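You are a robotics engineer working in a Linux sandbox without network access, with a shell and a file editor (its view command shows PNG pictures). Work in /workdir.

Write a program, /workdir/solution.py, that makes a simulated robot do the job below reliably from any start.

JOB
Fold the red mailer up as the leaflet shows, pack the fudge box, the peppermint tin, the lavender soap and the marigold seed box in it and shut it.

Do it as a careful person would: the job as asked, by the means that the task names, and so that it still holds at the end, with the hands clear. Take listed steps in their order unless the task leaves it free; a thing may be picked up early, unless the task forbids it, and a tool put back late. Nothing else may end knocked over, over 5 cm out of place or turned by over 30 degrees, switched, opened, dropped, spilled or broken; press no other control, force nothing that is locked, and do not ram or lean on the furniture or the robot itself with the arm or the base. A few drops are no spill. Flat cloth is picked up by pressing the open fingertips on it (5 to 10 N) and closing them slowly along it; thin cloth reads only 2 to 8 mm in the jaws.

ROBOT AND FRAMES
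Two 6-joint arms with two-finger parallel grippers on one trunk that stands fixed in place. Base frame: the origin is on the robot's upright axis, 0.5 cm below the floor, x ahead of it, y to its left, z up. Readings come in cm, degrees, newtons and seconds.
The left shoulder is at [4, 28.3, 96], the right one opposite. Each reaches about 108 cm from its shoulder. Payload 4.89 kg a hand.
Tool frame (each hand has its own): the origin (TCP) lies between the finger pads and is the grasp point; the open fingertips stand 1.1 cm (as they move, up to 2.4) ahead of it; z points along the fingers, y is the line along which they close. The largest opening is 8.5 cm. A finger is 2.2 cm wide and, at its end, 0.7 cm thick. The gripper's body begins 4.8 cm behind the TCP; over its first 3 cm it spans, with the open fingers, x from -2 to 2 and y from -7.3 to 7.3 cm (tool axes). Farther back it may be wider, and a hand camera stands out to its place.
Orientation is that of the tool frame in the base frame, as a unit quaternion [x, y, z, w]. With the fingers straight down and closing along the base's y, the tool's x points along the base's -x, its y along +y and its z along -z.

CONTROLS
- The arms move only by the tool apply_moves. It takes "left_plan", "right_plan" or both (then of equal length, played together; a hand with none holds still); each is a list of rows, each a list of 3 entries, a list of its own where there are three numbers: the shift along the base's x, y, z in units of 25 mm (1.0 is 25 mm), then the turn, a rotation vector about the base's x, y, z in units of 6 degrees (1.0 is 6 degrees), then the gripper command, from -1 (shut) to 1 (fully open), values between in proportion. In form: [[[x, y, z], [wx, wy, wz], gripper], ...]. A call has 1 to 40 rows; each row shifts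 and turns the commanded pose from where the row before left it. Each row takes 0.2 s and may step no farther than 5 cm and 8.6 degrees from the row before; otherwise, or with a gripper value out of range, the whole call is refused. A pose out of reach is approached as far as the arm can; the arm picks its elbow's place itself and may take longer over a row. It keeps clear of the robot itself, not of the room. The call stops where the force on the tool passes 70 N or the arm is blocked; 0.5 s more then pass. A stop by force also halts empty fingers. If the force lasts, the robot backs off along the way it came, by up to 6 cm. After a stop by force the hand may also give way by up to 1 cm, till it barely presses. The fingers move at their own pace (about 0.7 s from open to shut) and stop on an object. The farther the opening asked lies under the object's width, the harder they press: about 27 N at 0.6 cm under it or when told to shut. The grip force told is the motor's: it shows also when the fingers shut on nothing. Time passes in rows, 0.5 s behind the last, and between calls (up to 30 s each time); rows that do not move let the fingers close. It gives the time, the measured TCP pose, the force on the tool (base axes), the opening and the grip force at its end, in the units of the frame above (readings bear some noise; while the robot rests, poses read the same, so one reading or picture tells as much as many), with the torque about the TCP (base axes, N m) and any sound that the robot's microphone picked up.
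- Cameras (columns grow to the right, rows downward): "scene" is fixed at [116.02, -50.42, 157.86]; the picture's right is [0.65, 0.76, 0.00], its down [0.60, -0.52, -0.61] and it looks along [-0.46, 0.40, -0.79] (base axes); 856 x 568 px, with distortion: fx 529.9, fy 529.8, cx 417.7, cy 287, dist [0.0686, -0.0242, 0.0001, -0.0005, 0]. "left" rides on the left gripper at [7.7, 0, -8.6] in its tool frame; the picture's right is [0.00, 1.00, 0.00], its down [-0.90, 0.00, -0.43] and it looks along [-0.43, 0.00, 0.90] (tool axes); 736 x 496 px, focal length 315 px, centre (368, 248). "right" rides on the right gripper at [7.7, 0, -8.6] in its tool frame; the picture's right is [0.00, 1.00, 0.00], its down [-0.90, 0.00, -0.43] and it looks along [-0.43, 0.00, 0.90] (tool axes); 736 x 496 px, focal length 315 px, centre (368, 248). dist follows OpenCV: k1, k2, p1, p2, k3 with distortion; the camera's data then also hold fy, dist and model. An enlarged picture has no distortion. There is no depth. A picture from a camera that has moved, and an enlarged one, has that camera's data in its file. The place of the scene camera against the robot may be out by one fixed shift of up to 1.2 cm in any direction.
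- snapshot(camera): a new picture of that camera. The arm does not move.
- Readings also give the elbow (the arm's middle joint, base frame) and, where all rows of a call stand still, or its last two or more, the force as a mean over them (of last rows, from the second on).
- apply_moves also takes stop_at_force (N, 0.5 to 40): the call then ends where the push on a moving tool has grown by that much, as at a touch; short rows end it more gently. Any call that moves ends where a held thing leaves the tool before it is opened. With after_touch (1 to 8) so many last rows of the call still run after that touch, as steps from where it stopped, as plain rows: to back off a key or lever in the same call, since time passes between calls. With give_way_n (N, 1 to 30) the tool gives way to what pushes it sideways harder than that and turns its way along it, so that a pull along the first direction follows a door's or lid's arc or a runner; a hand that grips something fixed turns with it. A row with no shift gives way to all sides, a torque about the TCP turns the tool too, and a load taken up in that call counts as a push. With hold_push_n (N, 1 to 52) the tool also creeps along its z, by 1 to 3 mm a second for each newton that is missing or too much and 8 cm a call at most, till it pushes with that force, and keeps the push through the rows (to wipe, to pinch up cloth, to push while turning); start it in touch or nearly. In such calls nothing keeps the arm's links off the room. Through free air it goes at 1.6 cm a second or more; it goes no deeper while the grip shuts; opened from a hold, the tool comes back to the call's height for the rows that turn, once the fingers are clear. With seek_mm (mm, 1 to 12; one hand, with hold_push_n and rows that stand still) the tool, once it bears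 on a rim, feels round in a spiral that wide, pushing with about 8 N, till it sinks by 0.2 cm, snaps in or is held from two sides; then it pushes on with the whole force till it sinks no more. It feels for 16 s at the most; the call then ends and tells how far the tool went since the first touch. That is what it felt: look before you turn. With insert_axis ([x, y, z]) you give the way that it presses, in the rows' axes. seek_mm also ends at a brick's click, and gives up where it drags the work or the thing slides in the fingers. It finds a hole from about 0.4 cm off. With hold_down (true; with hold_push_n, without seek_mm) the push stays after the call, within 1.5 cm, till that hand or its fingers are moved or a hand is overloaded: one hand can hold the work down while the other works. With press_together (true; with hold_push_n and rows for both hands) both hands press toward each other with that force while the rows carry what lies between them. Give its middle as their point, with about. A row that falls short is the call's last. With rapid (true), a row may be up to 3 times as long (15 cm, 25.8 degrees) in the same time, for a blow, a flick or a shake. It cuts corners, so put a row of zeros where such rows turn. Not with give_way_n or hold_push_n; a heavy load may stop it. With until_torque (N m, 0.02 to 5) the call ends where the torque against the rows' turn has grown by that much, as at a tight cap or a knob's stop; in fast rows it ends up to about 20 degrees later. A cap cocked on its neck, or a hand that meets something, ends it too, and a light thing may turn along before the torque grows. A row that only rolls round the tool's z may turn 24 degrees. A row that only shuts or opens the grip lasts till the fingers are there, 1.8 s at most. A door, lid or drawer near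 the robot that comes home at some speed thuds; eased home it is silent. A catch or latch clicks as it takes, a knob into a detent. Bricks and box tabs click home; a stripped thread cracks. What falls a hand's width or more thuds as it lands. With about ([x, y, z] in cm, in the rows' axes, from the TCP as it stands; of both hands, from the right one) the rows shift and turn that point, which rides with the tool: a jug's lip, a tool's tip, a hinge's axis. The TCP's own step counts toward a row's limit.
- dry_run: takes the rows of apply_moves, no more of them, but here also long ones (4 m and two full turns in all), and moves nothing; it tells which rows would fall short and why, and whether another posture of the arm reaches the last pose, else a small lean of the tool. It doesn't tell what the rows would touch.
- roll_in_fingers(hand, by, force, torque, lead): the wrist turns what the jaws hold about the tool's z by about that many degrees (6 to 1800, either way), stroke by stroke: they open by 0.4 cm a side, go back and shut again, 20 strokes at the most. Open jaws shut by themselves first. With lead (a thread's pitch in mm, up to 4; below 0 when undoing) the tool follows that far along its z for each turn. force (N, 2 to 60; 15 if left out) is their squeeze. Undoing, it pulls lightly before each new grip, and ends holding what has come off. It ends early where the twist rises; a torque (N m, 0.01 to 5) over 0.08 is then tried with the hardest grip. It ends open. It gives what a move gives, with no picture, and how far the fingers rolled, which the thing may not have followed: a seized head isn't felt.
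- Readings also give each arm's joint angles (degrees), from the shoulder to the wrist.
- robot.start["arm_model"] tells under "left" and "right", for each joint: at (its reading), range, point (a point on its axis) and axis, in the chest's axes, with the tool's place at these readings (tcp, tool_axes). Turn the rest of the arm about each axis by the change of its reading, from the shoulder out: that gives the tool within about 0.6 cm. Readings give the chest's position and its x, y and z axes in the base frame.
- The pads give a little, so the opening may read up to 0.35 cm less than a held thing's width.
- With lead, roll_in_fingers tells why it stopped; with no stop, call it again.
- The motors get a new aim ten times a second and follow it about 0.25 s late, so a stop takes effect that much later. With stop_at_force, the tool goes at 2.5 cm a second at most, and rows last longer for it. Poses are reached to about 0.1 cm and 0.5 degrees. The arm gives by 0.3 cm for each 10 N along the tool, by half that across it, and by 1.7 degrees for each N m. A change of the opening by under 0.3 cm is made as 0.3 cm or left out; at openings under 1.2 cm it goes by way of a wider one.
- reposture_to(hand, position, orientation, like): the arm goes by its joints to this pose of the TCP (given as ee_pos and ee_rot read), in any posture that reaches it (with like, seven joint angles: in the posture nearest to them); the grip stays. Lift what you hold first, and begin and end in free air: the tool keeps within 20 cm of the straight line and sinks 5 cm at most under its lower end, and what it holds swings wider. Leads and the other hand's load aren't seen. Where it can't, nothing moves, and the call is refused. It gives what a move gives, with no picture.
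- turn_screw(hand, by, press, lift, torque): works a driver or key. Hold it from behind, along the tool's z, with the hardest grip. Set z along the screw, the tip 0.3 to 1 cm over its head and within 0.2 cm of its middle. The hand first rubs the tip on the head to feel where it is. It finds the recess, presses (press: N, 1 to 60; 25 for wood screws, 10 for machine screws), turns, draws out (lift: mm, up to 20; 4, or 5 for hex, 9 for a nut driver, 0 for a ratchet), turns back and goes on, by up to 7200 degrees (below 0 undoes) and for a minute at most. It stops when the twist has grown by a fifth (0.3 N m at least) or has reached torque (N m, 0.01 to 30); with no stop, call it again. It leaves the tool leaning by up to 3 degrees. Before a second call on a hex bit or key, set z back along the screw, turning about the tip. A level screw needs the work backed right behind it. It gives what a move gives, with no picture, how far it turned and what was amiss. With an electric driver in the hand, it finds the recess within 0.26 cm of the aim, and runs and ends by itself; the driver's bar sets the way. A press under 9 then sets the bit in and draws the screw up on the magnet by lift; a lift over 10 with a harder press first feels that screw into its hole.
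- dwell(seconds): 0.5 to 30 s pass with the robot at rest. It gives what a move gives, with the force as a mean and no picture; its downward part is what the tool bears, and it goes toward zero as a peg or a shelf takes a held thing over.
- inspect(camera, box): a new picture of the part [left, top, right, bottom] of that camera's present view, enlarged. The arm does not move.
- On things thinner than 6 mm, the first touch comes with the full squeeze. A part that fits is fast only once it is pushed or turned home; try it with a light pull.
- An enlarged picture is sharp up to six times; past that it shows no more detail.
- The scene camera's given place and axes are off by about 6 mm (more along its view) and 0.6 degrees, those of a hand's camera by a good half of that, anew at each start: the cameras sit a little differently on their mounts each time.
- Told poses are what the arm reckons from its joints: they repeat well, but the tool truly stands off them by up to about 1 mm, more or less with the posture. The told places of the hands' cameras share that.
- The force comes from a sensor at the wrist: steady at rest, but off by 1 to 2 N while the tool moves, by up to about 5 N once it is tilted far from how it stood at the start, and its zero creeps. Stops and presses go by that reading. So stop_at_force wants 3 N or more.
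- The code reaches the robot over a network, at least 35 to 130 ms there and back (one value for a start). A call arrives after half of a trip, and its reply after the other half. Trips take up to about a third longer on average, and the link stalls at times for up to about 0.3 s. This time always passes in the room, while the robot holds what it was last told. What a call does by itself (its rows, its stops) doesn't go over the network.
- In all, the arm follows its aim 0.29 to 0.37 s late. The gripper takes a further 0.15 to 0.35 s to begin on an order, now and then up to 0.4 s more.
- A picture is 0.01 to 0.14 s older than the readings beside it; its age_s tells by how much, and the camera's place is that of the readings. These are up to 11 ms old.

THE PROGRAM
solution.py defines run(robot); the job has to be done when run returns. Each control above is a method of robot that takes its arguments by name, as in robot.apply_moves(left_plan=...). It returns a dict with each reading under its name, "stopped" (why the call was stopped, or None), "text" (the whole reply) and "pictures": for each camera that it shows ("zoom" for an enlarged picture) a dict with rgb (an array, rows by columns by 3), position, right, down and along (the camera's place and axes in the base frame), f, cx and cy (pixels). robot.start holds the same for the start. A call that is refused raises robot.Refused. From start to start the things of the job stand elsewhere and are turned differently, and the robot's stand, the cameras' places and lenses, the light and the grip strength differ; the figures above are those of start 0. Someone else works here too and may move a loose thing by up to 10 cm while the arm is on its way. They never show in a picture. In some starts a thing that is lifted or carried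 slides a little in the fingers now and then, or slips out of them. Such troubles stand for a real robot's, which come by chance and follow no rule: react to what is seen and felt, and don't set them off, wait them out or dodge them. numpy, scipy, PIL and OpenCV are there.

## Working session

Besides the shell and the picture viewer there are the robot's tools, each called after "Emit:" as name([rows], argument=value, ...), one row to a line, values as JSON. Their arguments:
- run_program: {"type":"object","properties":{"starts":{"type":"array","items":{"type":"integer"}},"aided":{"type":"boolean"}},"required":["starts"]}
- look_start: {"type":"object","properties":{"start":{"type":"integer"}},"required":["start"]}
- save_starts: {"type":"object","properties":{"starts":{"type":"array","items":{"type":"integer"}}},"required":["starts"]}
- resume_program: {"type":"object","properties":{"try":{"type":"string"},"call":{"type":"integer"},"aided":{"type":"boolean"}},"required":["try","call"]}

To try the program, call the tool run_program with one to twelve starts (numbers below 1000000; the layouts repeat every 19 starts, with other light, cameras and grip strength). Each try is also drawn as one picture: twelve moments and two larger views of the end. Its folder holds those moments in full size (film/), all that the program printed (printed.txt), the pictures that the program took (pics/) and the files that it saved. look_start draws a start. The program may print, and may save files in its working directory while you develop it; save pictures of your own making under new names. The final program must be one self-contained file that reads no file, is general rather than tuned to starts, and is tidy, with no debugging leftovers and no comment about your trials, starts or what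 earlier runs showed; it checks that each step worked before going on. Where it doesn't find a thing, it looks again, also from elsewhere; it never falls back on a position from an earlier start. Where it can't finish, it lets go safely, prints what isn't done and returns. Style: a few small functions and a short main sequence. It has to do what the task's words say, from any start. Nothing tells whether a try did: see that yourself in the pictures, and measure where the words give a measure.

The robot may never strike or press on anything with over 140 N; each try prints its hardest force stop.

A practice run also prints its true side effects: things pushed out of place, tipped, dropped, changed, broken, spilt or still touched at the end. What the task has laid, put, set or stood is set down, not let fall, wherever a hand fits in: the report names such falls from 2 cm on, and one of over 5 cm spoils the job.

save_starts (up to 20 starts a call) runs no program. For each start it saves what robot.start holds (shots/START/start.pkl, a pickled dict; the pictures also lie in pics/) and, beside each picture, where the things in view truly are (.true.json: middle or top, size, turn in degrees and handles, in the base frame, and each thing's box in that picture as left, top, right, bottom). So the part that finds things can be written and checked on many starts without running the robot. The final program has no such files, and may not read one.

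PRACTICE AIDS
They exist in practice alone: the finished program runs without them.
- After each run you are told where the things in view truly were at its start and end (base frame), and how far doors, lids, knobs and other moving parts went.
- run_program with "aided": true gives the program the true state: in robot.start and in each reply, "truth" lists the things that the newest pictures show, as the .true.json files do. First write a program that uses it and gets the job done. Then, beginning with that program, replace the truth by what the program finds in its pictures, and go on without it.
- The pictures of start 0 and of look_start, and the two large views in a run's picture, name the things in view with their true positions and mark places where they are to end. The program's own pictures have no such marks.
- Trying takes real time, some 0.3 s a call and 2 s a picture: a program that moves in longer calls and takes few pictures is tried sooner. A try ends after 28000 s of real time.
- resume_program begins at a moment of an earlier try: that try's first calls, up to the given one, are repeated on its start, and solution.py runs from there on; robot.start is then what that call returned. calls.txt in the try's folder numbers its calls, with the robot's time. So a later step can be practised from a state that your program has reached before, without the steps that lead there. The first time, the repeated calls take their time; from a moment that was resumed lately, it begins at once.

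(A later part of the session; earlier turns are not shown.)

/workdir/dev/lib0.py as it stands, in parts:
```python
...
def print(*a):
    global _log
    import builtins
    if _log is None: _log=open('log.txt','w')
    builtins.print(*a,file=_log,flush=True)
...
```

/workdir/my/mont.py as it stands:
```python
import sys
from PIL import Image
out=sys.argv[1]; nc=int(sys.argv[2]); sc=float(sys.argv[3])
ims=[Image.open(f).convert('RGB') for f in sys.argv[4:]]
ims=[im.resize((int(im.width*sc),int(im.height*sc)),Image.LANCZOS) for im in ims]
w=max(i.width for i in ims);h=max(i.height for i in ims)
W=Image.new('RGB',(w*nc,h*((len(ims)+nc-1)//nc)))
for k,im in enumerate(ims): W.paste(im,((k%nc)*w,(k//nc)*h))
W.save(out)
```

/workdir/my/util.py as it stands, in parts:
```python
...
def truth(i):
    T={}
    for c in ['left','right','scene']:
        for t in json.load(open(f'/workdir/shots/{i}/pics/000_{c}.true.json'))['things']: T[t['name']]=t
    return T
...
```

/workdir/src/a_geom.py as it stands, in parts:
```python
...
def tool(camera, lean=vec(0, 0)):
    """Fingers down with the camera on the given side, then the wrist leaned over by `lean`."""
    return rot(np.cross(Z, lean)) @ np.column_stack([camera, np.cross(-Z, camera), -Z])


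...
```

Emit:
run_program(starts=[3,55,1,2,5,9,10,14], aided=true)

```text
start 3: the program ran to its end; ended at 264 s after 140 calls; force stops 0; side effects: none; picture: runs/036_start3/film.png
truly, at the start (base frame, cm): red mailer middle [69.7, -4.1, 73.7], turned -1.0 degrees; fudge box middle [33.9, -8.0, 74.6], turned -54.0 degrees; red mailer inside top [69.7, -3.7, 73.9], turned -1.0 degrees; peppermint tin middle [49.2, 14.8, 74.5], turned -118.0 degrees; lavender soap middle [89.2, -14.9, 74.6], turned -79.0 degrees; marigold seed box middle [101.6, 2.8, 74.4], turned -19.0 degrees; red mailer tuck flap middle [70.1, 21.6, 73.7], turned to -0.0 degrees (shut 90.0, open 0.0); red mailer lid middle [70.0, 13.4, 73.7], turned to -0.0 degrees (shut 90.0, open 0.0); red mailer left lid wing middle [59.5, 13.6, 73.7], turned to 0.0 degrees (shut 90.0, open 0.0); mailer leaflet middle [79.2, 35.0, 86.9], turned -4.0 degrees; red mailer back wall middle [69.8, 4.7, 73.7], turned to -0.0 degrees (shut 90.0, open 0.0); red mailer right lid wing middle [80.5, 13.2, 73.7], turned to 0.0 degrees (shut 90.0, open 0.0); red mailer left back ear middle [58.3, 4.8, 73.7], turned to 0.0 degrees (shut 90.0, open 0.0); red mailer right back ear middle [81.3, 4.4, 73.7], turned to 0.0 degrees (shut 90.0, open 0.0); red mailer left front ear middle [58.0, -12.5, 73.7], turned to -0.0 degrees (shut 90.0, open 0.0); red mailer front wall middle [69.5, -12.8, 73.7], turned to 0.0 degrees (shut 90.0, open 0.0)
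truly, at the end (base frame, cm): red mailer middle [69.8, -3.8, 73.7], turned -1.0 degrees; fudge box middle [33.9, -8.0, 74.6], turned -54.0 degrees; red mailer inside top [69.8, -3.4, 73.9], turned -1.0 degrees; peppermint tin middle [49.2, 14.8, 74.5], turned -118.0 degrees; lavender soap middle [93.9, -16.8, 74.6], turned -79.0 degrees; marigold seed box middle [101.6, 2.8, 74.4], turned -19.0 degrees; mailer leaflet middle [79.2, 35.0, 86.9], turned -4.0 degrees
truly, parts that move: red mailer tuck flap turns from 90 (shut) to 0 (open) degrees: -0 at the start, -0 to -0 on the way, -0 at the end; red mailer lid turns from 90 (shut) to 0 (open) degrees: -0 at the start, -0 to -0 on the way, -0 at the end; red mailer left lid wing turns from 90 (shut) to 0 (open) degrees: 0 at the start, 0 to 0 on the way, 0 at the end; red mailer back wall turns from 90 (shut) to 0 (open) degrees: -0 at the start, -0 to -0 on the way, 0 at the end; red mailer right lid wing turns from 90 (shut) to 0 (open) degrees: 0 at the start, 0 to 0 on the way, 0 at the end; red mailer left back ear turns from 90 (shut) to 0 (open) degrees: 0 at the start, 0 to 0 on the way, 0 at the end; red mailer right back ear turns from 90 (shut) to 0 (open) degrees: 0 at the start, 0 to 0 on the way, 0 at the end; red mailer left front ear turns from 90 (shut) to 0 (open) degrees: -0 at the start, -60.8 to -0 on the way, -55 at the end
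Stopped because a fold did not stay. Not done: the front wall, the back wall, the left ears, the right ears, raising the right side, raising the left side, locking the right side, locking the left side, the right lid wing, the left lid wing, the tuck flap, packing the fudge box, packing the peppermint tin, packing the lavender soap, packing the marigold seed box, shutting the lid.

start 55: the program ran to its end; ended at 244 s after 133 calls; force stops 0; side effects: none; picture: runs/036_start55/film.png
truly, at the start (base frame, cm): red mailer middle [54.5, 0.7, 73.8], turned -109.0 degrees; fudge box middle [34.1, -12.2, 74.6], turned 161.0 degrees; red mailer inside top [54.8, 0.6, 74.0], turned -109.0 degrees; peppermint tin middle [37.5, 14.6, 74.5], turned 40.0 degrees; lavender soap middle [94.4, 14.3, 74.7], turned -48.0 degrees; marigold seed box middle [105.2, -10.5, 74.5], turned 95.0 degrees; mailer leaflet middle [72.0, 36.1, 86.9], turned -4.0 degrees; red mailer left inner wall middle [60.8, 19.0, 73.8], turned to 0.0 degrees (shut 90.0, open 0.0); red mailer left wall top middle [59.7, 15.8, 73.8], turned to 0.0 degrees (shut 90.0, open 0.0); red mailer right inner wall middle [48.1, -17.7, 73.8], turned to -0.0 degrees (shut 90.0, open 0.0); red mailer left outer wall middle [58.6, 12.5, 73.8], turned to -0.0 degrees (shut 90.0, open 0.0); red mailer left front ear middle [50.0, 14.4, 73.8], turned to -0.0 degrees (shut 90.0, open 0.0); red mailer right back ear middle [58.9, -13.0, 73.8], turned to 0.0 degrees (shut 90.0, open 0.0); red mailer right wall top middle [49.2, -14.4, 73.8], turned to -0.0 degrees (shut 90.0, open 0.0); red mailer right lid wing middle [67.5, -15.0, 73.8], turned to 0.0 degrees (shut 90.0, open 0.0); red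 mailer right outer wall middle [50.4, -11.1, 73.8], turned to -0.0 degrees (shut 90.0, open 0.0)
truly, at the end (base frame, cm): red mailer middle [55.0, 0.8, 73.8], turned -109.0 degrees; fudge box middle [34.1, -12.2, 74.6], turned 161.0 degrees; red mailer inside top [55.4, 0.7, 74.0], turned -109.0 degrees; peppermint tin middle [37.5, 14.6, 74.5], turned 40.0 degrees; lavender soap middle [94.4, 14.3, 74.7], turned -48.0 degrees; marigold seed box middle [105.2, -10.5, 74.5], turned 95.0 degrees; mailer leaflet middle [72.0, 36.1, 86.9], turned -4.0 degrees
truly, parts that move: red mailer left inner wall turns from 90 (shut) to 0 (open) degrees: 0 at the start, 0 to 0 on the way, -0 at the end; red mailer left wall top turns from 90 (shut) to 0 (open) degrees: 0 at the start, 0 to 0 on the way, -0 at the end; red mailer right inner wall turns from 90 (shut) to 0 (open) degrees: -0 at the start, -0 to -0 on the way, -0 at the end; red mailer left outer wall turns from 90 (shut) to 0 (open) degrees: -0 at the start, -0 to 0.3 on the way, 0.2 at the end; red mailer left front ear turns from 90 (shut) to 0 (open) degrees: -0 at the start, -59.4 to -0 on the way, -30.4 at the end; red mailer right back ear turns from 90 (shut) to 0 (open) degrees: 0 at the start, 0 to 0.1 on the way, 0 at the end; red mailer right wall top turns from 90 (shut) to 0 (open) degrees: -0 at the start, -0 to -0 on the way, -0 at the end; red mailer right lid wing turns from 90 (shut) to 0 (open) degrees: 0 at the start, 0 to 0 on the way, 0 at the end
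Stopped because a fold did not stay. Not done: the front wall, the back wall, the left ears, the right ears, raising the right side, raising the left side, locking the right side, locking the left side, the right lid wing, the left lid wing, the tuck flap, packing the fudge box, packing the peppermint tin, packing the lavender soap, packing the marigold seed box, shutting the lid.

start 1: the program ran to its end; ended at 266 s after 145 calls; force stops 0; side effects: none; picture: runs/036_start1/film.png
truly, at the start (base frame, cm): red mailer middle [72.5, -5.5, 73.9], turned -10.0 degrees; fudge box middle [33.3, 6.1, 74.8], turned 86.0 degrees; red mailer inside top [72.6, -5.1, 74.0], turned -10.0 degrees; peppermint tin middle [44.1, -11.5, 74.7], turned 99.0 degrees; lavender soap middle [96.2, 6.9, 74.8], turned 144.0 degrees; marigold seed box middle [103.5, -3.6, 74.7], turned 76.0 degrees; mailer leaflet middle [74.1, 36.5, 87.0], turned -6.0 degrees; red mailer left front ear middle [59.6, -12.0, 73.9], turned to -0.0 degrees (shut 90.0, open 0.0); red mailer left lid wing middle [65.2, 13.6, 73.9], turned to 0.0 degrees (shut 90.0, open 0.0); red mailer tuck flap middle [77.0, 19.8, 73.9], turned to -0.0 degrees (shut 90.0, open 0.0); red mailer front wall middle [70.9, -14.1, 73.9], turned to 0.0 degrees (shut 90.0, open 0.0); red mailer lid middle [75.6, 11.7, 73.9], turned to -0.0 degrees (shut 90.0, open 0.0); red mailer left back ear middle [62.7, 5.1, 73.9], turned to 0.0 degrees (shut 90.0, open 0.0); red mailer left outer wall middle [60.2, -3.3, 73.9], turned to -0.0 degrees (shut 90.0, open 0.0); red mailer back wall middle [74.0, 3.2, 73.9], turned to -0.0 degrees (shut 90.0, open 0.0); red mailer left wall top middle [56.7, -2.7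, 73.9], turned to 0.0 degrees (shut 90.0, open 0.0)
truly, at the end (base frame, cm): red mailer middle [63.0, -1.5, 73.9], turned -45.0 degrees; fudge box middle [33.3, 6.1, 74.8], turned 86.0 degrees; red mailer inside top [63.3, -1.2, 74.0], turned -45.0 degrees; peppermint tin middle [44.1, -11.5, 74.7], turned 99.0 degrees; lavender soap middle [96.2, 6.9, 74.8], turned 144.0 degrees; marigold seed box middle [103.5, -3.6, 74.7], turned 76.0 degrees; mailer leaflet middle [74.1, 36.5, 87.0], turned -6.0 degrees
truly, parts that move: red mailer left front ear turns from 90 (shut) to 0 (open) degrees: -0 at the start, -58.1 to -0 on the way, -52.4 at the end; red mailer left lid wing turns from 90 (shut) to 0 (open) degrees: 0 at the start, 0 to 0 on the way, 0 at the end; red mailer tuck flap turns from 90 (shut) to 0 (open) degrees: -0 at the start, -0 to -0 on the way, -0 at the end; red mailer front wall turns from 90 (shut) to 0 (open) degrees: 0 at the start, 0 to 154.9 on the way, 90.9 at the end; red mailer lid turns from 90 (shut) to 0 (open) degrees: -0 at the start, -0 to -0 on the way, -0 at the end; red mailer left back ear turns from 90 (shut) to 0 (open) degrees: 0 at the start, 0 to 0 on the way, 0 at the end; red mailer left outer wall turns from 90 (shut) to 0 (open) degrees: -0 at the start, -0 to 0.1 on the way, 0.1 at the end; red mailer back wall turns from 90 (shut) to 0 (open) degrees: -0 at the start, -0 to -0 on the way, 0 at the end
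Stopped because a fold did not stay. Not done: the front wall, the back wall, the left ears, the right ears, raising the right side, raising the left side, locking the right side, locking the left side, the right lid wing, the left lid wing, the tuck flap, packing the fudge box, packing the peppermint tin, packing the lavender soap, packing the marigold seed box, shutting the lid.

start 2: the program ran to its end; ended at 308 s after 157 calls; force stops 0; side effects: none; picture: runs/036_start2/film.png
truly, at the start (base frame, cm): red mailer middle [69.4, -14.2, 74.6], turned -43.0 degrees; fudge box middle [42.9, 11.1, 75.5], turned 129.0 degrees; red mailer inside top [69.7, -13.9, 74.8], turned -43.0 degrees; peppermint tin middle [68.3, 14.9, 75.3], turned -149.0 degrees; lavender soap middle [91.8, -31.8, 75.4], turned -92.0 degrees; marigold seed box middle [103.8, -39.2, 75.4], turned 35.0 degrees; red mailer front wall middle [63.4, -20.6, 74.6], turned to 0.0 degrees (shut 90.0, open 0.0); red mailer right front ear middle [71.9, -28.4, 74.6], turned to -0.0 degrees (shut 90.0, open 0.0); red mailer left front ear middle [55.1, -12.7, 74.6], turned to -0.0 degrees (shut 90.0, open 0.0); red mailer right outer wall middle [78.5, -22.8, 74.6], turned to -0.0 degrees (shut 90.0, open 0.0); red mailer right wall top middle [81.1, -25.2, 74.6], turned to 0.0 degrees (shut 90.0, open 0.0); red mailer right inner wall middle [83.6, -27.5, 74.6], turned to 0.0 degrees (shut 90.0, open 0.0); red mailer left lid wing middle [73.7, 5.7, 74.6], turned to 0.0 degrees (shut 90.0, open 0.0); red mailer left back ear middle [66.9, 0.0, 74.6], turned to 0.0 degrees (shut 90.0, open 0.0); red mailer left inner wall middle [55.2, -1.0, 74.6], turned to 0.0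 degrees (shut 90.0, open 0.0); red mailer left outer wall middle [60.3, -5.7, 74.6], turned to -0.0 degrees (shut 90.0, open 0.0)
truly, at the end (base frame, cm): red mailer middle [70.0, -8.6, 74.6], turned -49.0 degrees; fudge box middle [42.9, 11.1, 75.5], turned 129.0 degrees; red mailer inside top [70.3, -8.3, 74.8], turned -49.0 degrees; peppermint tin middle [68.3, 14.9, 75.3], turned -149.0 degrees; lavender soap middle [90.3, -43.0, 75.4], turned 180.0 degrees; marigold seed box middle [103.8, -39.2, 75.4], turned 35.0 degrees
truly, parts that move: red mailer front wall turns from 90 (shut) to 0 (open) degrees: 0 at the start, 0 to 155.8 on the way, 90.8 at the end; red mailer right front ear turns from 90 (shut) to 0 (open) degrees: -0 at the start, -61.1 to -0 on the way, -31.5 at the end; red mailer left front ear turns from 90 (shut) to 0 (open) degrees: -0 at the start, -61.1 to -0 on the way, -54.5 at the end; red mailer right outer wall turns from 90 (shut) to 0 (open) degrees: -0 at the start, -0 to 0.3 on the way, 0.2 at the end; red mailer right wall top turns from 90 (shut) to 0 (open) degrees: 0 at the start, 0 to 0 on the way, 0 at the end; red mailer right inner wall turns from 90 (shut) to 0 (open) degrees: 0 at the start, 0 to 0 on the way, -0 at the end; red mailer left lid wing turns from 90 (shut) to 0 (open) degrees: 0 at the start, 0 to 0 on the way, 0 at the end; red mailer left back ear turns from 90 (shut) to 0 (open) degrees: 0 at the start, 0 to 0 on the way, 0 at the end
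Stopped because a fold did not stay. Not done: the front wall, the back wall, the left ears, the right ears, raising the right side, raising the left side, locking the right side, locking the left side, the right lid wing, the left lid wing, the tuck flap, packing the fudge box, packing the peppermint tin, packing the lavender soap, packing the marigold seed box, shutting the lid.

start 5: the program ran to its end; ended at 262 s after 133 calls; force stops 0; side effects: none; picture: runs/036_start5/film.png
truly, at the start (base frame, cm): red mailer middle [73.9, -4.4, 74.7], turned 18.0 degrees; fudge box middle [42.8, 13.9, 75.6], turned -149.0 degrees; red mailer inside top [73.8, -4.0, 74.8], turned 18.0 degrees; peppermint tin middle [44.3, 0.2, 75.5], turned 156.0 degrees; lavender soap middle [102.8, -14.0, 75.5], turned 33.0 degrees; marigold seed box middle [101.2, -5.8, 75.5], turned -26.0 degrees; mailer leaflet middle [68.5, 36.1, 87.8], turned -1.0 degrees; red mailer tuck flap middle [65.9, 20.1, 74.7], turned to -0.0 degrees (shut 90.0, open 0.0); red mailer lid middle [68.5, 12.2, 74.7], turned to -0.0 degrees (shut 90.0, open 0.0); red mailer right lid wing middle [78.4, 15.5, 74.7], turned to 0.0 degrees (shut 90.0, open 0.0); red mailer left front ear middle [65.7, -16.2, 74.7], turned to -0.0 degrees (shut 90.0, open 0.0); red mailer left lid wing middle [58.4, 9.0, 74.7], turned to 0.0 degrees (shut 90.0, open 0.0); red mailer back wall middle [71.1, 4.0, 74.7], turned to -0.0 degrees (shut 90.0, open 0.0); red mailer right back ear middle [82.1, 7.5, 74.7], turned to 0.0 degrees (shut 90.0, open 0.0); red mailer front wall middle [76.6, -12.7, 74.7], turned to 0.0 degrees (shut 90.0, open 0.0); red mailer left outer wall middle [62.0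, -8.3, 74.7], turned to -0.0 degrees (shut 90.0, open 0.0)
truly, at the end (base frame, cm): red mailer middle [74.0, -4.3, 74.7], turned 18.0 degrees; fudge box middle [42.8, 13.9, 75.6], turned -149.0 degrees; red mailer inside top [73.8, -3.9, 74.8], turned 18.0 degrees; peppermint tin middle [44.3, 0.2, 75.5], turned 156.0 degrees; lavender soap middle [102.8, -14.0, 75.5], turned 33.0 degrees; marigold seed box middle [101.2, -5.8, 75.5], turned -26.0 degrees; mailer leaflet middle [68.5, 36.1, 87.8], turned -1.0 degrees; black piano key middle [65.8, 62.3, 75.9], turned -90.0 degrees
truly, parts that move: red mailer tuck flap turns from 90 (shut) to 0 (open) degrees: -0 at the start, -0 to -0 on the way, -0 at the end; red mailer lid turns from 90 (shut) to 0 (open) degrees: -0 at the start, -0 to -0 on the way, -0 at the end; red mailer right lid wing turns from 90 (shut) to 0 (open) degrees: 0 at the start, 0 to 0 on the way, 0 at the end; red mailer left front ear turns from 90 (shut) to 0 (open) degrees: -0 at the start, -66.1 to -0 on the way, -59.2 at the end; red mailer left lid wing turns from 90 (shut) to 0 (open) degrees: 0 at the start, 0 to 0 on the way, 0 at the end; red mailer back wall turns from 90 (shut) to 0 (open) degrees: -0 at the start, -0 to -0 on the way, 0 at the end; red mailer right back ear turns from 90 (shut) to 0 (open) degrees: 0 at the start, 0 to 0 on the way, 0 at the end; red mailer front wall turns from 90 (shut) to 0 (open) degrees: 0 at the start, 0 to 157.3 on the way, 91.3 at the end
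Stopped because a fold did not stay. Not done: the front wall, the back wall, the left ears, the right ears, raising the right side, raising the left side, locking the right side, locking the left side, the right lid wing, the left lid wing, the tuck flap, packing the fudge box, packing the peppermint tin, packing the lavender soap, packing the marigold seed box, shutting the lid.

start 9: the program ran to its end; ended at 500 s after 263 calls; force stops 0; side effects: gift fudge broken; picture: runs/036_start9/film.png
truly, at the start (base frame, cm): red mailer middle [70.5, -40.2, 74.7], turned -123.0 degrees; fudge box middle [79.7, 3.7, 75.6], turned 54.0 degrees; red mailer inside top [70.8, -40.4, 74.8], turned -123.0 degrees; peppermint tin middle [75.8, -5.4, 75.5], turned -6.0 degrees; lavender soap middle [73.3, -66.4, 75.5], turned -54.0 degrees; marigold seed box middle [71.6, -81.5, 75.4], turned -171.0 degrees; red mailer right inner wall middle [59.8, -56.4, 74.7], turned to 0.0 degrees (shut 90.0, open 0.0); red mailer right wall top middle [61.7, -53.6, 74.7], turned to 0.0 degrees (shut 90.0, open 0.0); red mailer right front ear middle [56.9, -45.1, 74.7], turned to -0.0 degrees (shut 90.0, open 0.0); red mailer right outer wall middle [63.6, -50.7, 74.7], turned to -0.0 degrees (shut 90.0, open 0.0); red mailer right back ear middle [71.4, -54.6, 74.7], turned to 0.0 degrees (shut 90.0, open 0.0); red mailer left front ear middle [69.5, -25.9, 74.7], turned to -0.0 degrees (shut 90.0, open 0.0); red mailer front wall middle [63.1, -35.4, 74.7], turned to 0.0 degrees (shut 90.0, open 0.0)
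truly, at the end (base frame, cm): red mailer middle [68.4, -17.8, 74.7], turned -34.0 degrees; fudge box middle [85.8, -75.2, 75.6], turned -22.0 degrees; red mailer inside top [68.6, -17.4, 74.8], turned -34.0 degrees; peppermint tin middle [61.9, -73.0, 75.5], turned -30.0 degrees; lavender soap middle [73.3, -66.4, 75.5], turned -54.0 degrees; marigold seed box middle [71.6, -81.5, 75.4], turned -171.0 degrees; red mailer tuck flap middle [71.1, -13.6, 94.7], turned to 1.0 degrees (shut 90.0, open 0.0); red mailer front wall middle [64.9, -23.0, 77.7], turned to 78.8 degrees (shut 90.0, open 0.0); red mailer right front ear middle [74.2, -29.8, 77.5], turned to -13.6 degrees (shut 90.0, open 0.0)
truly, parts that move: red mailer right inner wall turns from 90 (shut) to 0 (open) degrees: 0 at the start, 0 to 0.5 on the way, 0.4 at the end; red mailer right wall top turns from 90 (shut) to 0 (open) degrees: 0 at the start, -0.4 to 0.3 on the way, -0.2 at the end; red mailer right front ear turns from 90 (shut) to 0 (open) degrees: -0 at the start, -32.3 to -0 on the way, -13.6 at the end; red mailer right outer wall turns from 90 (shut) to 0 (open) degrees: -0 at the start, -0.3 to 1.1 on the way, -0.1 at the end; red mailer right back ear turns from 90 (shut) to 0 (open) degrees: 0 at the start, -69.8 to 0.6 on the way, -34.4 at the end; red mailer left front ear turns from 90 (shut) to 0 (open) degrees: -0 at the start, -32.3 to -0 on the way, -13.6 at the end; red mailer front wall turns from 90 (shut) to 0 (open) degrees: 0 at the start, 0 to 148.2 on the way, 78.8 at the end; red mailer back wall turns from 90 (shut) to 0 (open) degrees: -0 at the start, -0 to 159.9 on the way, 91.7 at the end
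Stopped because a fold did not stay. Not done: the back wall, the left ears, the right ears, raising the right side, raising the left side, locking the right side, locking the left side, the right lid wing, the left lid wing, the tuck flap, packing the fudge box, packing the peppermint tin, packing the lavender soap, packing the marigold seed box, shutting the lid.

start 10: the program ran to its end; ended at 328 s after 168 calls; force stops 0; side effects: none; picture: runs/036_start10/film.png
truly, at the start (base frame, cm): red mailer middle [72.3, 3.9, 74.3], turned 18.0 degrees; fudge box middle [39.7, -0.9, 75.2], turned -174.0 degrees; red mailer inside top [72.1, 4.3, 74.5], turned 18.0 degrees; peppermint tin middle [48.1, -7.7, 75.1], turned 82.0 degrees; lavender soap middle [89.6, -4.7, 75.2], turned -150.0 degrees; marigold seed box middle [101.8, 13.1, 75.1], turned 48.0 degrees; mailer leaflet middle [65.7, 44.1, 87.5], turned 2.0 degrees; red mailer left lid wing middle [56.8, 17.2, 74.3], turned to 0.0 degrees (shut 90.0, open 0.0); red mailer tuck flap middle [64.2, 28.3, 74.3], turned to -0.0 degrees (shut 90.0, open 0.0); red mailer lid middle [66.8, 20.4, 74.3], turned to -0.0 degrees (shut 90.0, open 0.0); red mailer left back ear middle [58.6, 8.5, 74.3], turned to 0.0 degrees (shut 90.0, open 0.0); red mailer back wall middle [69.5, 12.3, 74.3], turned to -0.0 degrees (shut 90.0, open 0.0); red mailer right lid wing middle [76.8, 23.8, 74.3], turned to 0.0 degrees (shut 90.0, open 0.0); red mailer left outer wall middle [60.4, -0.1, 74.3], turned to -0.0 degrees (shut 90.0, open 0.0); red mailer left wall top middle [57.1, -1.1, 74.3], turned to 0.0 degrees (shut 90.0, open 0.0); red mailer right back ear middle [80.5, 15.7, 74.3], turned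 to 0.0 degrees (shut 90.0, open 0.0)
truly, at the end (base frame, cm): red mailer middle [69.2, 5.2, 74.3], turned -27.0 degrees; fudge box middle [39.7, -0.9, 75.2], turned -174.0 degrees; red mailer inside top [69.4, 5.5, 74.5], turned -27.0 degrees; peppermint tin middle [30.3, 7.3, 75.1], turned 64.0 degrees; lavender soap middle [36.1, 25.2, 75.2], turned -114.0 degrees; marigold seed box middle [101.8, 13.1, 75.1], turned 48.0 degrees; mailer leaflet middle [65.7, 44.1, 87.5], turned 2.0 degrees
truly, parts that move: red mailer left lid wing turns from 90 (shut) to 0 (open) degrees: 0 at the start, 0 to 0 on the way, 0 at the end; red mailer tuck flap turns from 90 (shut) to 0 (open) degrees: -0 at the start, -0 to -0 on the way, 0 at the end; red mailer lid turns from 90 (shut) to 0 (open) degrees: -0 at the start, -0 to -0 on the way, -0 at the end; red mailer left back ear turns from 90 (shut) to 0 (open) degrees: 0 at the start, 0 to 0 on the way, 0 at the end; red mailer back wall turns from 90 (shut) to 0 (open) degrees: -0 at the start, -0 to -0 on the way, 0 at the end; red mailer right lid wing turns from 90 (shut) to 0 (open) degrees: 0 at the start, 0 to 0 on the way, 0 at the end; red mailer left outer wall turns from 90 (shut) to 0 (open) degrees: -0 at the start, -0 to -0 on the way, 0 at the end; red mailer left wall top turns from 90 (shut) to 0 (open) degrees: 0 at the start, 0 to 0 on the way, -0 at the end
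Stopped because a fold did not stay. Not done: the front wall, the back wall, the left ears, the right ears, raising the right side, raising the left side, locking the right side, locking the left side, the right lid wing, the left lid wing, the tuck flap, packing the fudge box, packing the peppermint tin, packing the lavender soap, packing the marigold seed box, shutting the lid.

start 14: the program ran to its end; ended at 327 s after 168 calls; force stops 0; side effects: none; picture: runs/036_start14/film.png
truly, at the start (base frame, cm): red mailer middle [58.1, -49.9, 75.0], turned -31.0 degrees; fudge box middle [46.5, -18.3, 75.9], turned 9.0 degrees; red mailer inside top [58.3, -49.6, 75.1], turned -31.0 degrees; peppermint tin middle [57.1, -20.5, 75.7], turned 172.0 degrees; lavender soap middle [93.9, -58.4, 75.9], turned -160.0 degrees; marigold seed box middle [77.4, -76.0, 75.7], turned -101.0 degrees; red mailer front wall middle [53.7, -57.5, 75.0], turned to 0.0 degrees (shut 90.0, open 0.0); red mailer left front ear middle [43.8, -51.5, 75.0], turned to -0.0 degrees (shut 90.0, open 0.0); red mailer left outer wall middle [47.4, -43.6, 75.0], turned to -0.0 degrees (shut 90.0, open 0.0); red mailer left lid wing middle [58.0, -29.5, 75.0], turned to 0.0 degrees (shut 90.0, open 0.0); red mailer right front ear middle [63.6, -63.2, 75.0], turned to -0.0 degrees (shut 90.0, open 0.0); red mailer left wall top middle [44.4, -41.8, 75.0], turned to 0.0 degrees (shut 90.0, open 0.0); red mailer left inner wall middle [41.4, -40.0, 75.0], turned to 0.0 degrees (shut 90.0, open 0.0); red mailer right outer wall middle [68.9, -56.3, 75.0], turned to -0.0 degrees (shut 90.0, open 0.0); red mailer back wall middle [62.6, -42.3, 75.0], turned to -0.0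 degrees (shut 90.0, open 0.0); red mailer left back ear middle [52.7, -36.6, 75.0], turned to 0.0 degrees (shut 90.0, open 0.0)
truly, at the end (base frame, cm): red mailer middle [49.1, -17.3, 75.0], turned -16.0 degrees; fudge box middle [89.9, -47.0, 75.9], turned -3.0 degrees; red mailer inside top [49.2, -16.9, 75.1], turned -16.0 degrees; peppermint tin middle [88.1, -68.9, 75.7], turned 162.0 degrees; lavender soap middle [93.9, -58.4, 75.9], turned -160.0 degrees; marigold seed box middle [77.4, -76.0, 75.7], turned -101.0 degrees; red mailer right front ear middle [57.9, -26.9, 78.0], turned to -33.5 degrees (shut 90.0, open 0.0); red mailer front wall middle [47.6, -22.6, 78.1], turned to 91.7 degrees (shut 90.0, open 0.0)
truly, parts that move: red mailer front wall turns from 90 (shut) to 0 (open) degrees: 0 at the start, -0.5 to 156.8 on the way, 91.7 at the end; red mailer left front ear turns from 90 (shut) to 0 (open) degrees: -0 at the start, -64.4 to -0 on the way, -58.3 at the end; red mailer left outer wall turns from 90 (shut) to 0 (open) degrees: -0 at the start, -0.1 to -0 on the way, 0 at the end; red mailer left lid wing turns from 90 (shut) to 0 (open) degrees: 0 at the start, 0 to 0 on the way, 0 at the end; red mailer right front ear turns from 90 (shut) to 0 (open) degrees: -0 at the start, -64.4 to 0.4 on the way, -33.5 at the end; red mailer left wall top turns from 90 (shut) to 0 (open) degrees: 0 at the start, -0.7 to 0 on the way, -0.7 at the end; red mailer left inner wall turns from 90 (shut) to 0 (open) degrees: 0 at the start, 0 to 0.3 on the way, 0.3 at the end; red mailer right outer wall turns from 90 (shut) to 0 (open) degrees: -0 at the start, -0 to -0 on the way, 0 at the end
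Stopped because a fold did not stay. Not done: the front wall, the back wall, the left ears, the right ears, raising the right side, raising the left side, locking the right side, locking the left side, the right lid wing, the left lid wing, the tuck flap, packing the fudge box, packing the peppermint tin, packing the lavender soap, packing the marigold seed box, shutting the lid.
```

```bash
cd /workdir; cat > my/sum.sh <<'E'
for d in /workdir/runs/$(printf %03d $1)_start${2:-*}; do echo "== $(basename $d)"; sed 's/  */ /g; s/\[ /[/g; s/_stage//g; s/hold_at\///; s/stopped in row//; s/the held thing left the tool.*/LEFT/' $d/log.txt | awk '/^#/{st=$1; if (st==last) print; last=st} /TROUBLE|PRINT|EXC|END|STOP|inside False/{print st,$0} /heard/&&!/click/{print st,$0}' | cut -c1-210; done
E
sh my/sum.sh 36
```

```text
== 036_start1
#1 the front wall call 70 t=137
#1 the front wall call 96 t=180
#1 the front wall call 122 t=222
#1 PRINT Stopped because a fold did not stay. Not done: the front wall, the back wall, the left ears, the right ears, raising the right side, raising the left side, locking the right side, locking the left side
#1 END 145 t=265 fw=91 lfe=-52 rfe=-30
== 036_start10
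#1 the front wall call 93 t=195
#1 the front wall call 119 t=240
#1 the front wall call 145 t=283
#1 PRINT Stopped because a fold did not stay. Not done: the front wall, the back wall, the left ears, the right ears, raising the right side, raising the left side, locking the right side, locking the left side
#1 END 168 t=328 fw=91 lfe=-57 rfe=-33
== 036_start14
#1 the front wall call 93 t=194
#1 the front wall call 119 t=238
#1 the front wall call 145 t=282
#1 PRINT Stopped because a fold did not stay. Not done: the front wall, the back wall, the left ears, the right ears, raising the right side, raising the left side, locking the right side, locking the left side
#1 END 168 t=326 fw=92 lfe=-58 rfe=-34
== 036_start2
#1 the front wall call 82 t=169
#1 the front wall call 108 t=215
#1 the front wall call 134 t=261
#1 PRINT Stopped because a fold did not stay. Not done: the front wall, the back wall, the left ears, the right ears, raising the right side, raising the left side, locking the right side, locking the left side
#1 END 157 t=307 fw=91 lfe=-54 rfe=-32
== 036_start3
#1 the front wall call 65 t=126
#1 the front wall call 91 t=172
#1 the front wall call 117 t=218
#1 PRINT Stopped because a fold did not stay. Not done: the front wall, the back wall, the left ears, the right ears, raising the right side, raising the left side, locking the right side, locking the left side
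#1 END 140 t=264 fw=91 lfe=-55 rfe=-31
== 036_start5
#1 the front wall call 58 t=118
#1 the front wall call 84 t=166
#1 the front wall call 110 t=213
#1 PRINT Stopped because a fold did not stay. Not done: the front wall, the back wall, the left ears, the right ears, raising the right side, raising the left side, locking the right side, locking the left side
#1 END 133 t=261 fw=91 lfe=-59 rfe=-35
== 036_start55
#1 the front wall call 58 t=112
#1 the front wall call 84 t=156
#1 the front wall call 110 t=199
#1 PRINT Stopped because a fold did not stay. Not done: the front wall, the back wall, the left ears, the right ears, raising the right side, raising the left side, locking the right side, locking the left side
#1 END 133 t=243 fw=91 lfe=-30 rfe=-54
== 036_start9
#1  19 front/push_blank/clear_zone/move_aside/pick_up/squeeze heard: crack
#2 the back wall call 146 t=298
#2 the back wall call 186 t=366
#2 the back wall call 226 t=433
#2 PRINT Stopped because a fold did not stay. Not done: the back wall, the left ears, the right ears, raising the right side, raising the left side, locking the right side, locking the left side, the right lid 
#2 END 263 t=500 bw=92 fw=79 lbe=-34 lfe=-14 rbe=-34 rfe=-14
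```

```bash
cd /workdir && grep -h squeeze runs/036_*/trace.txt | sed 's/  */ /g' | grep -oE '^[0-9]+|w[0-9.]+ g[0-9]+|w[0-7][0-9.]+' | tr '\n' ' '; echo; sh my/lg.sh 36 9 | grep -E 'sight|meas|crack' | head -14 | cut -c1-120; sh my/lg.sh 36 1 | grep meas; ls runs/036_start1/pics | tail -7; cd runs/036_start1/pics;  python3 ../../../my/mont.py /tmp/l.png 3 0.7 $(ls *.png | tail -3) $(ls ../../036_start9/pics/*.png | tail -3)
```

```text
18 w4.2 g35 29 w4.45 g53 18 w4.16 g13 29 w4.03 g16 18 w4.4 g77 18 w4.03 g7 19 w3.69 g10 30 w4.31 g42 
 sight p6 fudge True [79.4 3.5] 57 e[3. -1.] -3 ds[-0.3 -0.4 -0.2] tilt0
 sight p6 peppe True [75.5 -5.6] 177 e[-2. -3.] -3 ds[-0.5 -0.8 -0.2] tilt0
 sight p6 laven True [73.2 -66.3] 124 e[-2. -0.] 2 ds[-0.1 -0.4 -0.2] tilt0
 sight p6 marig True [71.3 -81.4] 8 e[2. -2.] 1 ds[-0.2 -0. 0.1] tilt0
 sight p7 fudge True [79.5 3.9] 235 e[1. 3.] -1 ds[-0.1 0. -0.1] tilt0
 19 front/push_blank/clear_zone/move_aside/pick_up/squeeze heard: crack
 sight p8 peppe True [75.7 -5.3] 170 e[-1. 1.] 4 ds[-0.3 -0.4 -0.7] tilt0
 loc 91 p31 measure 1.2 n838 e[-1 0 1] 0 fw=86 lfe=-14 rfe=-14
 meas 91 p31 front:78 | 
 loc 114 p40 crease_back/measure 0.2 n179 e[-1 -1 2] -0 tilt1 bw=30
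 meas 114 p40 back:33 | 
 loc 138 p49 measure 0.1 n316 e[-1 0 1] -0 bw=92 fw=68 lbe=-70 rbe=-34
 meas 138 p49 back:93 | 
 loc 143 p52 measure 0.1 n397 e[-1 1 1] -0 
 loc 67 p29 measure 0.3 n764 e[1 -1 1] 0 fw=89 lfe=-58 rfe=-30
 meas 67 p29 front:48 | 
 loc 70 p32 measure 0.0 n736 e[0 -1 1] 0 
 meas 70 p32 front:45 | 
 loc 93 p41 measure 0.3 n778 e[1 -2 1] 1 lfe=-54
 meas 93 p41 front:45 | 
 loc 96 p44 measure 0.0 n696 e[1 -2 1] 0 
 meas 96 p44 front:45 | 
 loc 119 p53 measure 0.1 n772 e[0 -2 1] 0 
 meas 119 p53 front:45 | 
 loc 122 p56 measure 0.0 n699 e[0 -2 1] 0 
 meas 122 p56 front:45 | 
 loc 145 p65 measure 0.2 n772 e[1 -1 1] 0 
 meas 145 p65 front:45 | 
155_right.png
167_scene.json
167_scene.png
168_left.json
168_left.png
169_right.json
169_right.png
```

View /tmp/l.png

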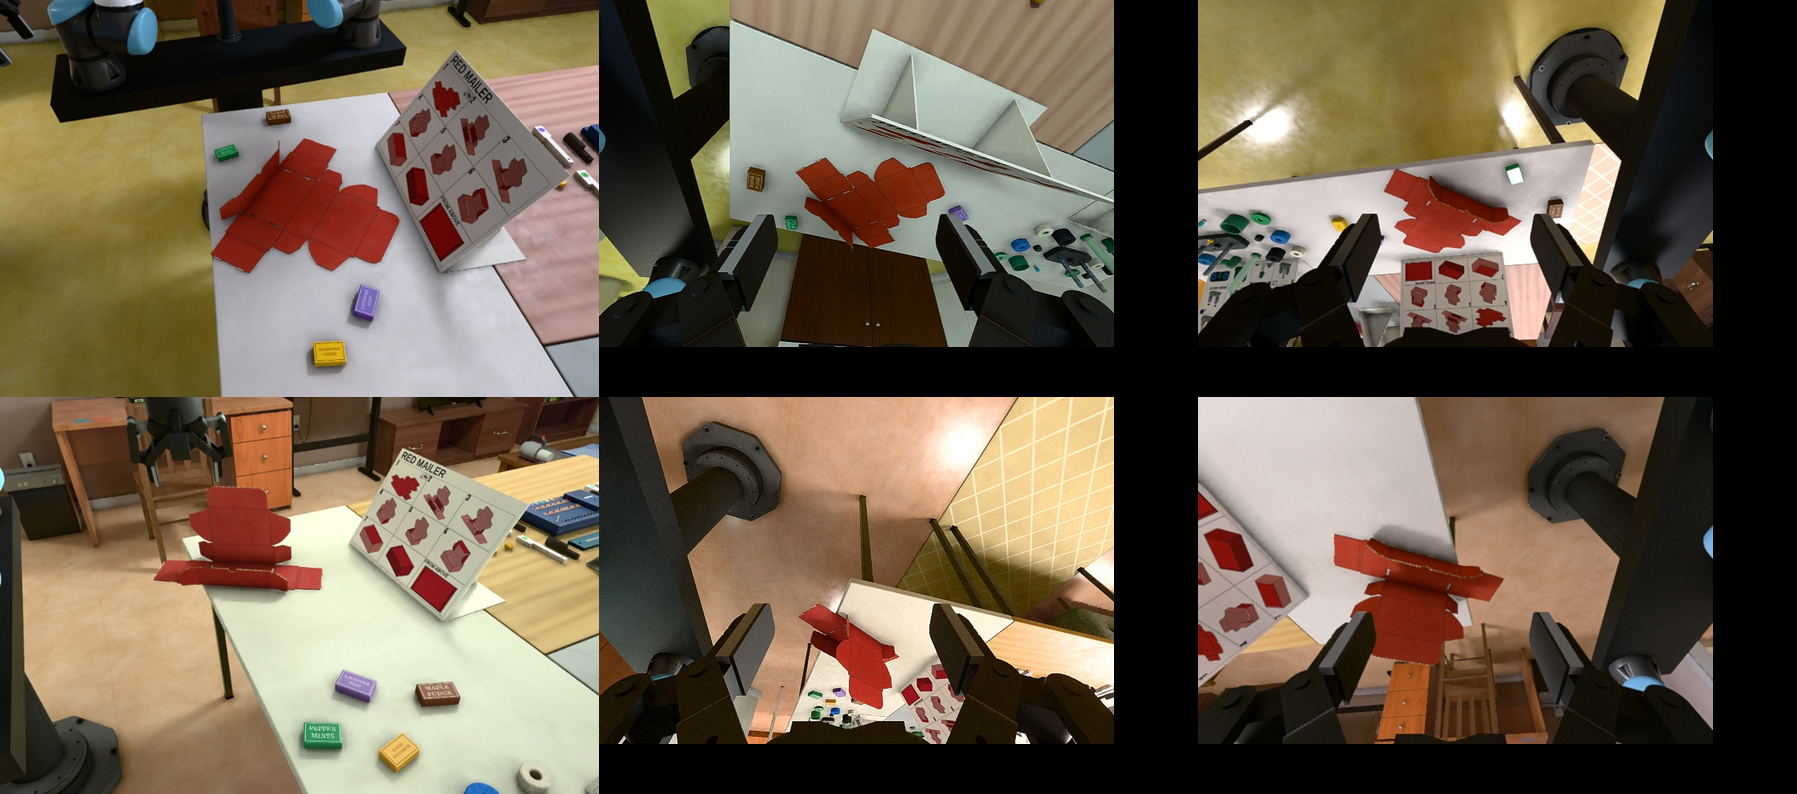

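```bash
cd /workdir && python3 - <<'E'
import sys; sys.path.insert(0,'/workdir/my'); import util
for i in (2,9,10,14): print(i,{k[:5]:v['size'][1] for k,v in util.truth(i).items() if k in('fudge box','peppermint tin','lavender soap','marigold seed box')})
E
for s in 2 10 14; do sh my/lg.sh 36 $s | grep -E 'sight p([7-9]|1)' | cut -c1-100; done; sed -n '/^1[5-9] /p;/^2[0-5] /p' runs/036_start9/trace.txt | sed 's/  */ /g; s/\[ /[/g; s/front_stage.*aside//; s/e\[.*//'
```

```text
2 {'fudge': 3.9, 'peppe': 3.9, 'laven': 4.4, 'marig': 3.9}
9 {'fudge': 4.2, 'peppe': 4.3, 'laven': 4.5, 'marig': 3.9}
10 {'fudge': 4.5, 'peppe': 4.2, 'laven': 4.4, 'marig': 4.0}
14 {'fudge': 4.3, 'peppe': 4.0, 'laven': 4.2, 'marig': 4.2}
 sight p7 laven True [91.4 -32.1] 267 e[-3. 3.] 1 ds[-0.7 -0.2 -0. ] tilt0
 sight p7 peppe True [47.8 -8. ] 82 e[3. -2.] 0 ds[-0.7 -0.1 0.1] tilt0
 sight p8 laven True [89.3 -4.9] 30 e[3. 0.] -0 ds[-0.2 -0.3 -0.2] tilt0
 sight p7 fudge True [46.6 -18.3] 8 e[-1. -0.] 1 ds[-0.2 -0.1 -0.2] tilt0
 sight p8 peppe True [57. -20.6] 172 e[-1. -1.] -0 ds[-0.5 -0.1 0.2] tilt0
16 /pick_up/travel l[-60.2 -61.7 39.6] F[0 0 -2] w8.53 r[-41.1 -16.7 6.9] F[0 1 0] w8.53 
17 /pick_up l[-60.2 -61.7 39.6] F[0 0 -2] w8.53 r[-41.1 -16.7 3. ] F[0 1 1] w6.85 
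18 /pick_up/squeeze l[-60.2 -61.7 39.6] F[0 1 -2] w8.53 r[-41.1 -16.7 3. ] F[-1 0 1] w4.03 g7 
19 /pick_up/squeeze l[-60.2 -61.7 39.6] F[0 0 -2] w8.53 r[-41.1 -16.7 3. ] F[-1 0 2] w3.69 g10 
20 /pick_up l[-60.2 -61.7 39.6] F[0 0 -2] w8.53 r[-41.1 -16.7 4.4] F[0 0 -1] w3.69 g9 
21 /set_down/travel l[-60.2 -61.7 39.6] F[0 0 -2] w8.53 r[20.7 31.5 4.5] F[0 0 0] w3.69 g10 
22 /set_down l[-60.2 -61.7 39.6] F[-1 1 -2] w8.53 r[20.7 31.5 3. ] F[0 0 1] w3.69 g9 
23 /set_down l[-60.2 -61.7 39.6] F[-1 0 -2] w8.53 r[20.7 31.5 3. ] F[0 0 0] w4.71 
24 /set_down l[-60.2 -61.7 39.6] F[0 0 -1] w8.53 r[20.7 31.5 6. ] F[1 0 0] w4.71 
25 /set_down l[-60.2 -61.7 39.6] F[-1 1 -1] w8.53 r[20.5 31.5 6.4] F[1 0 0] w4.71 
```

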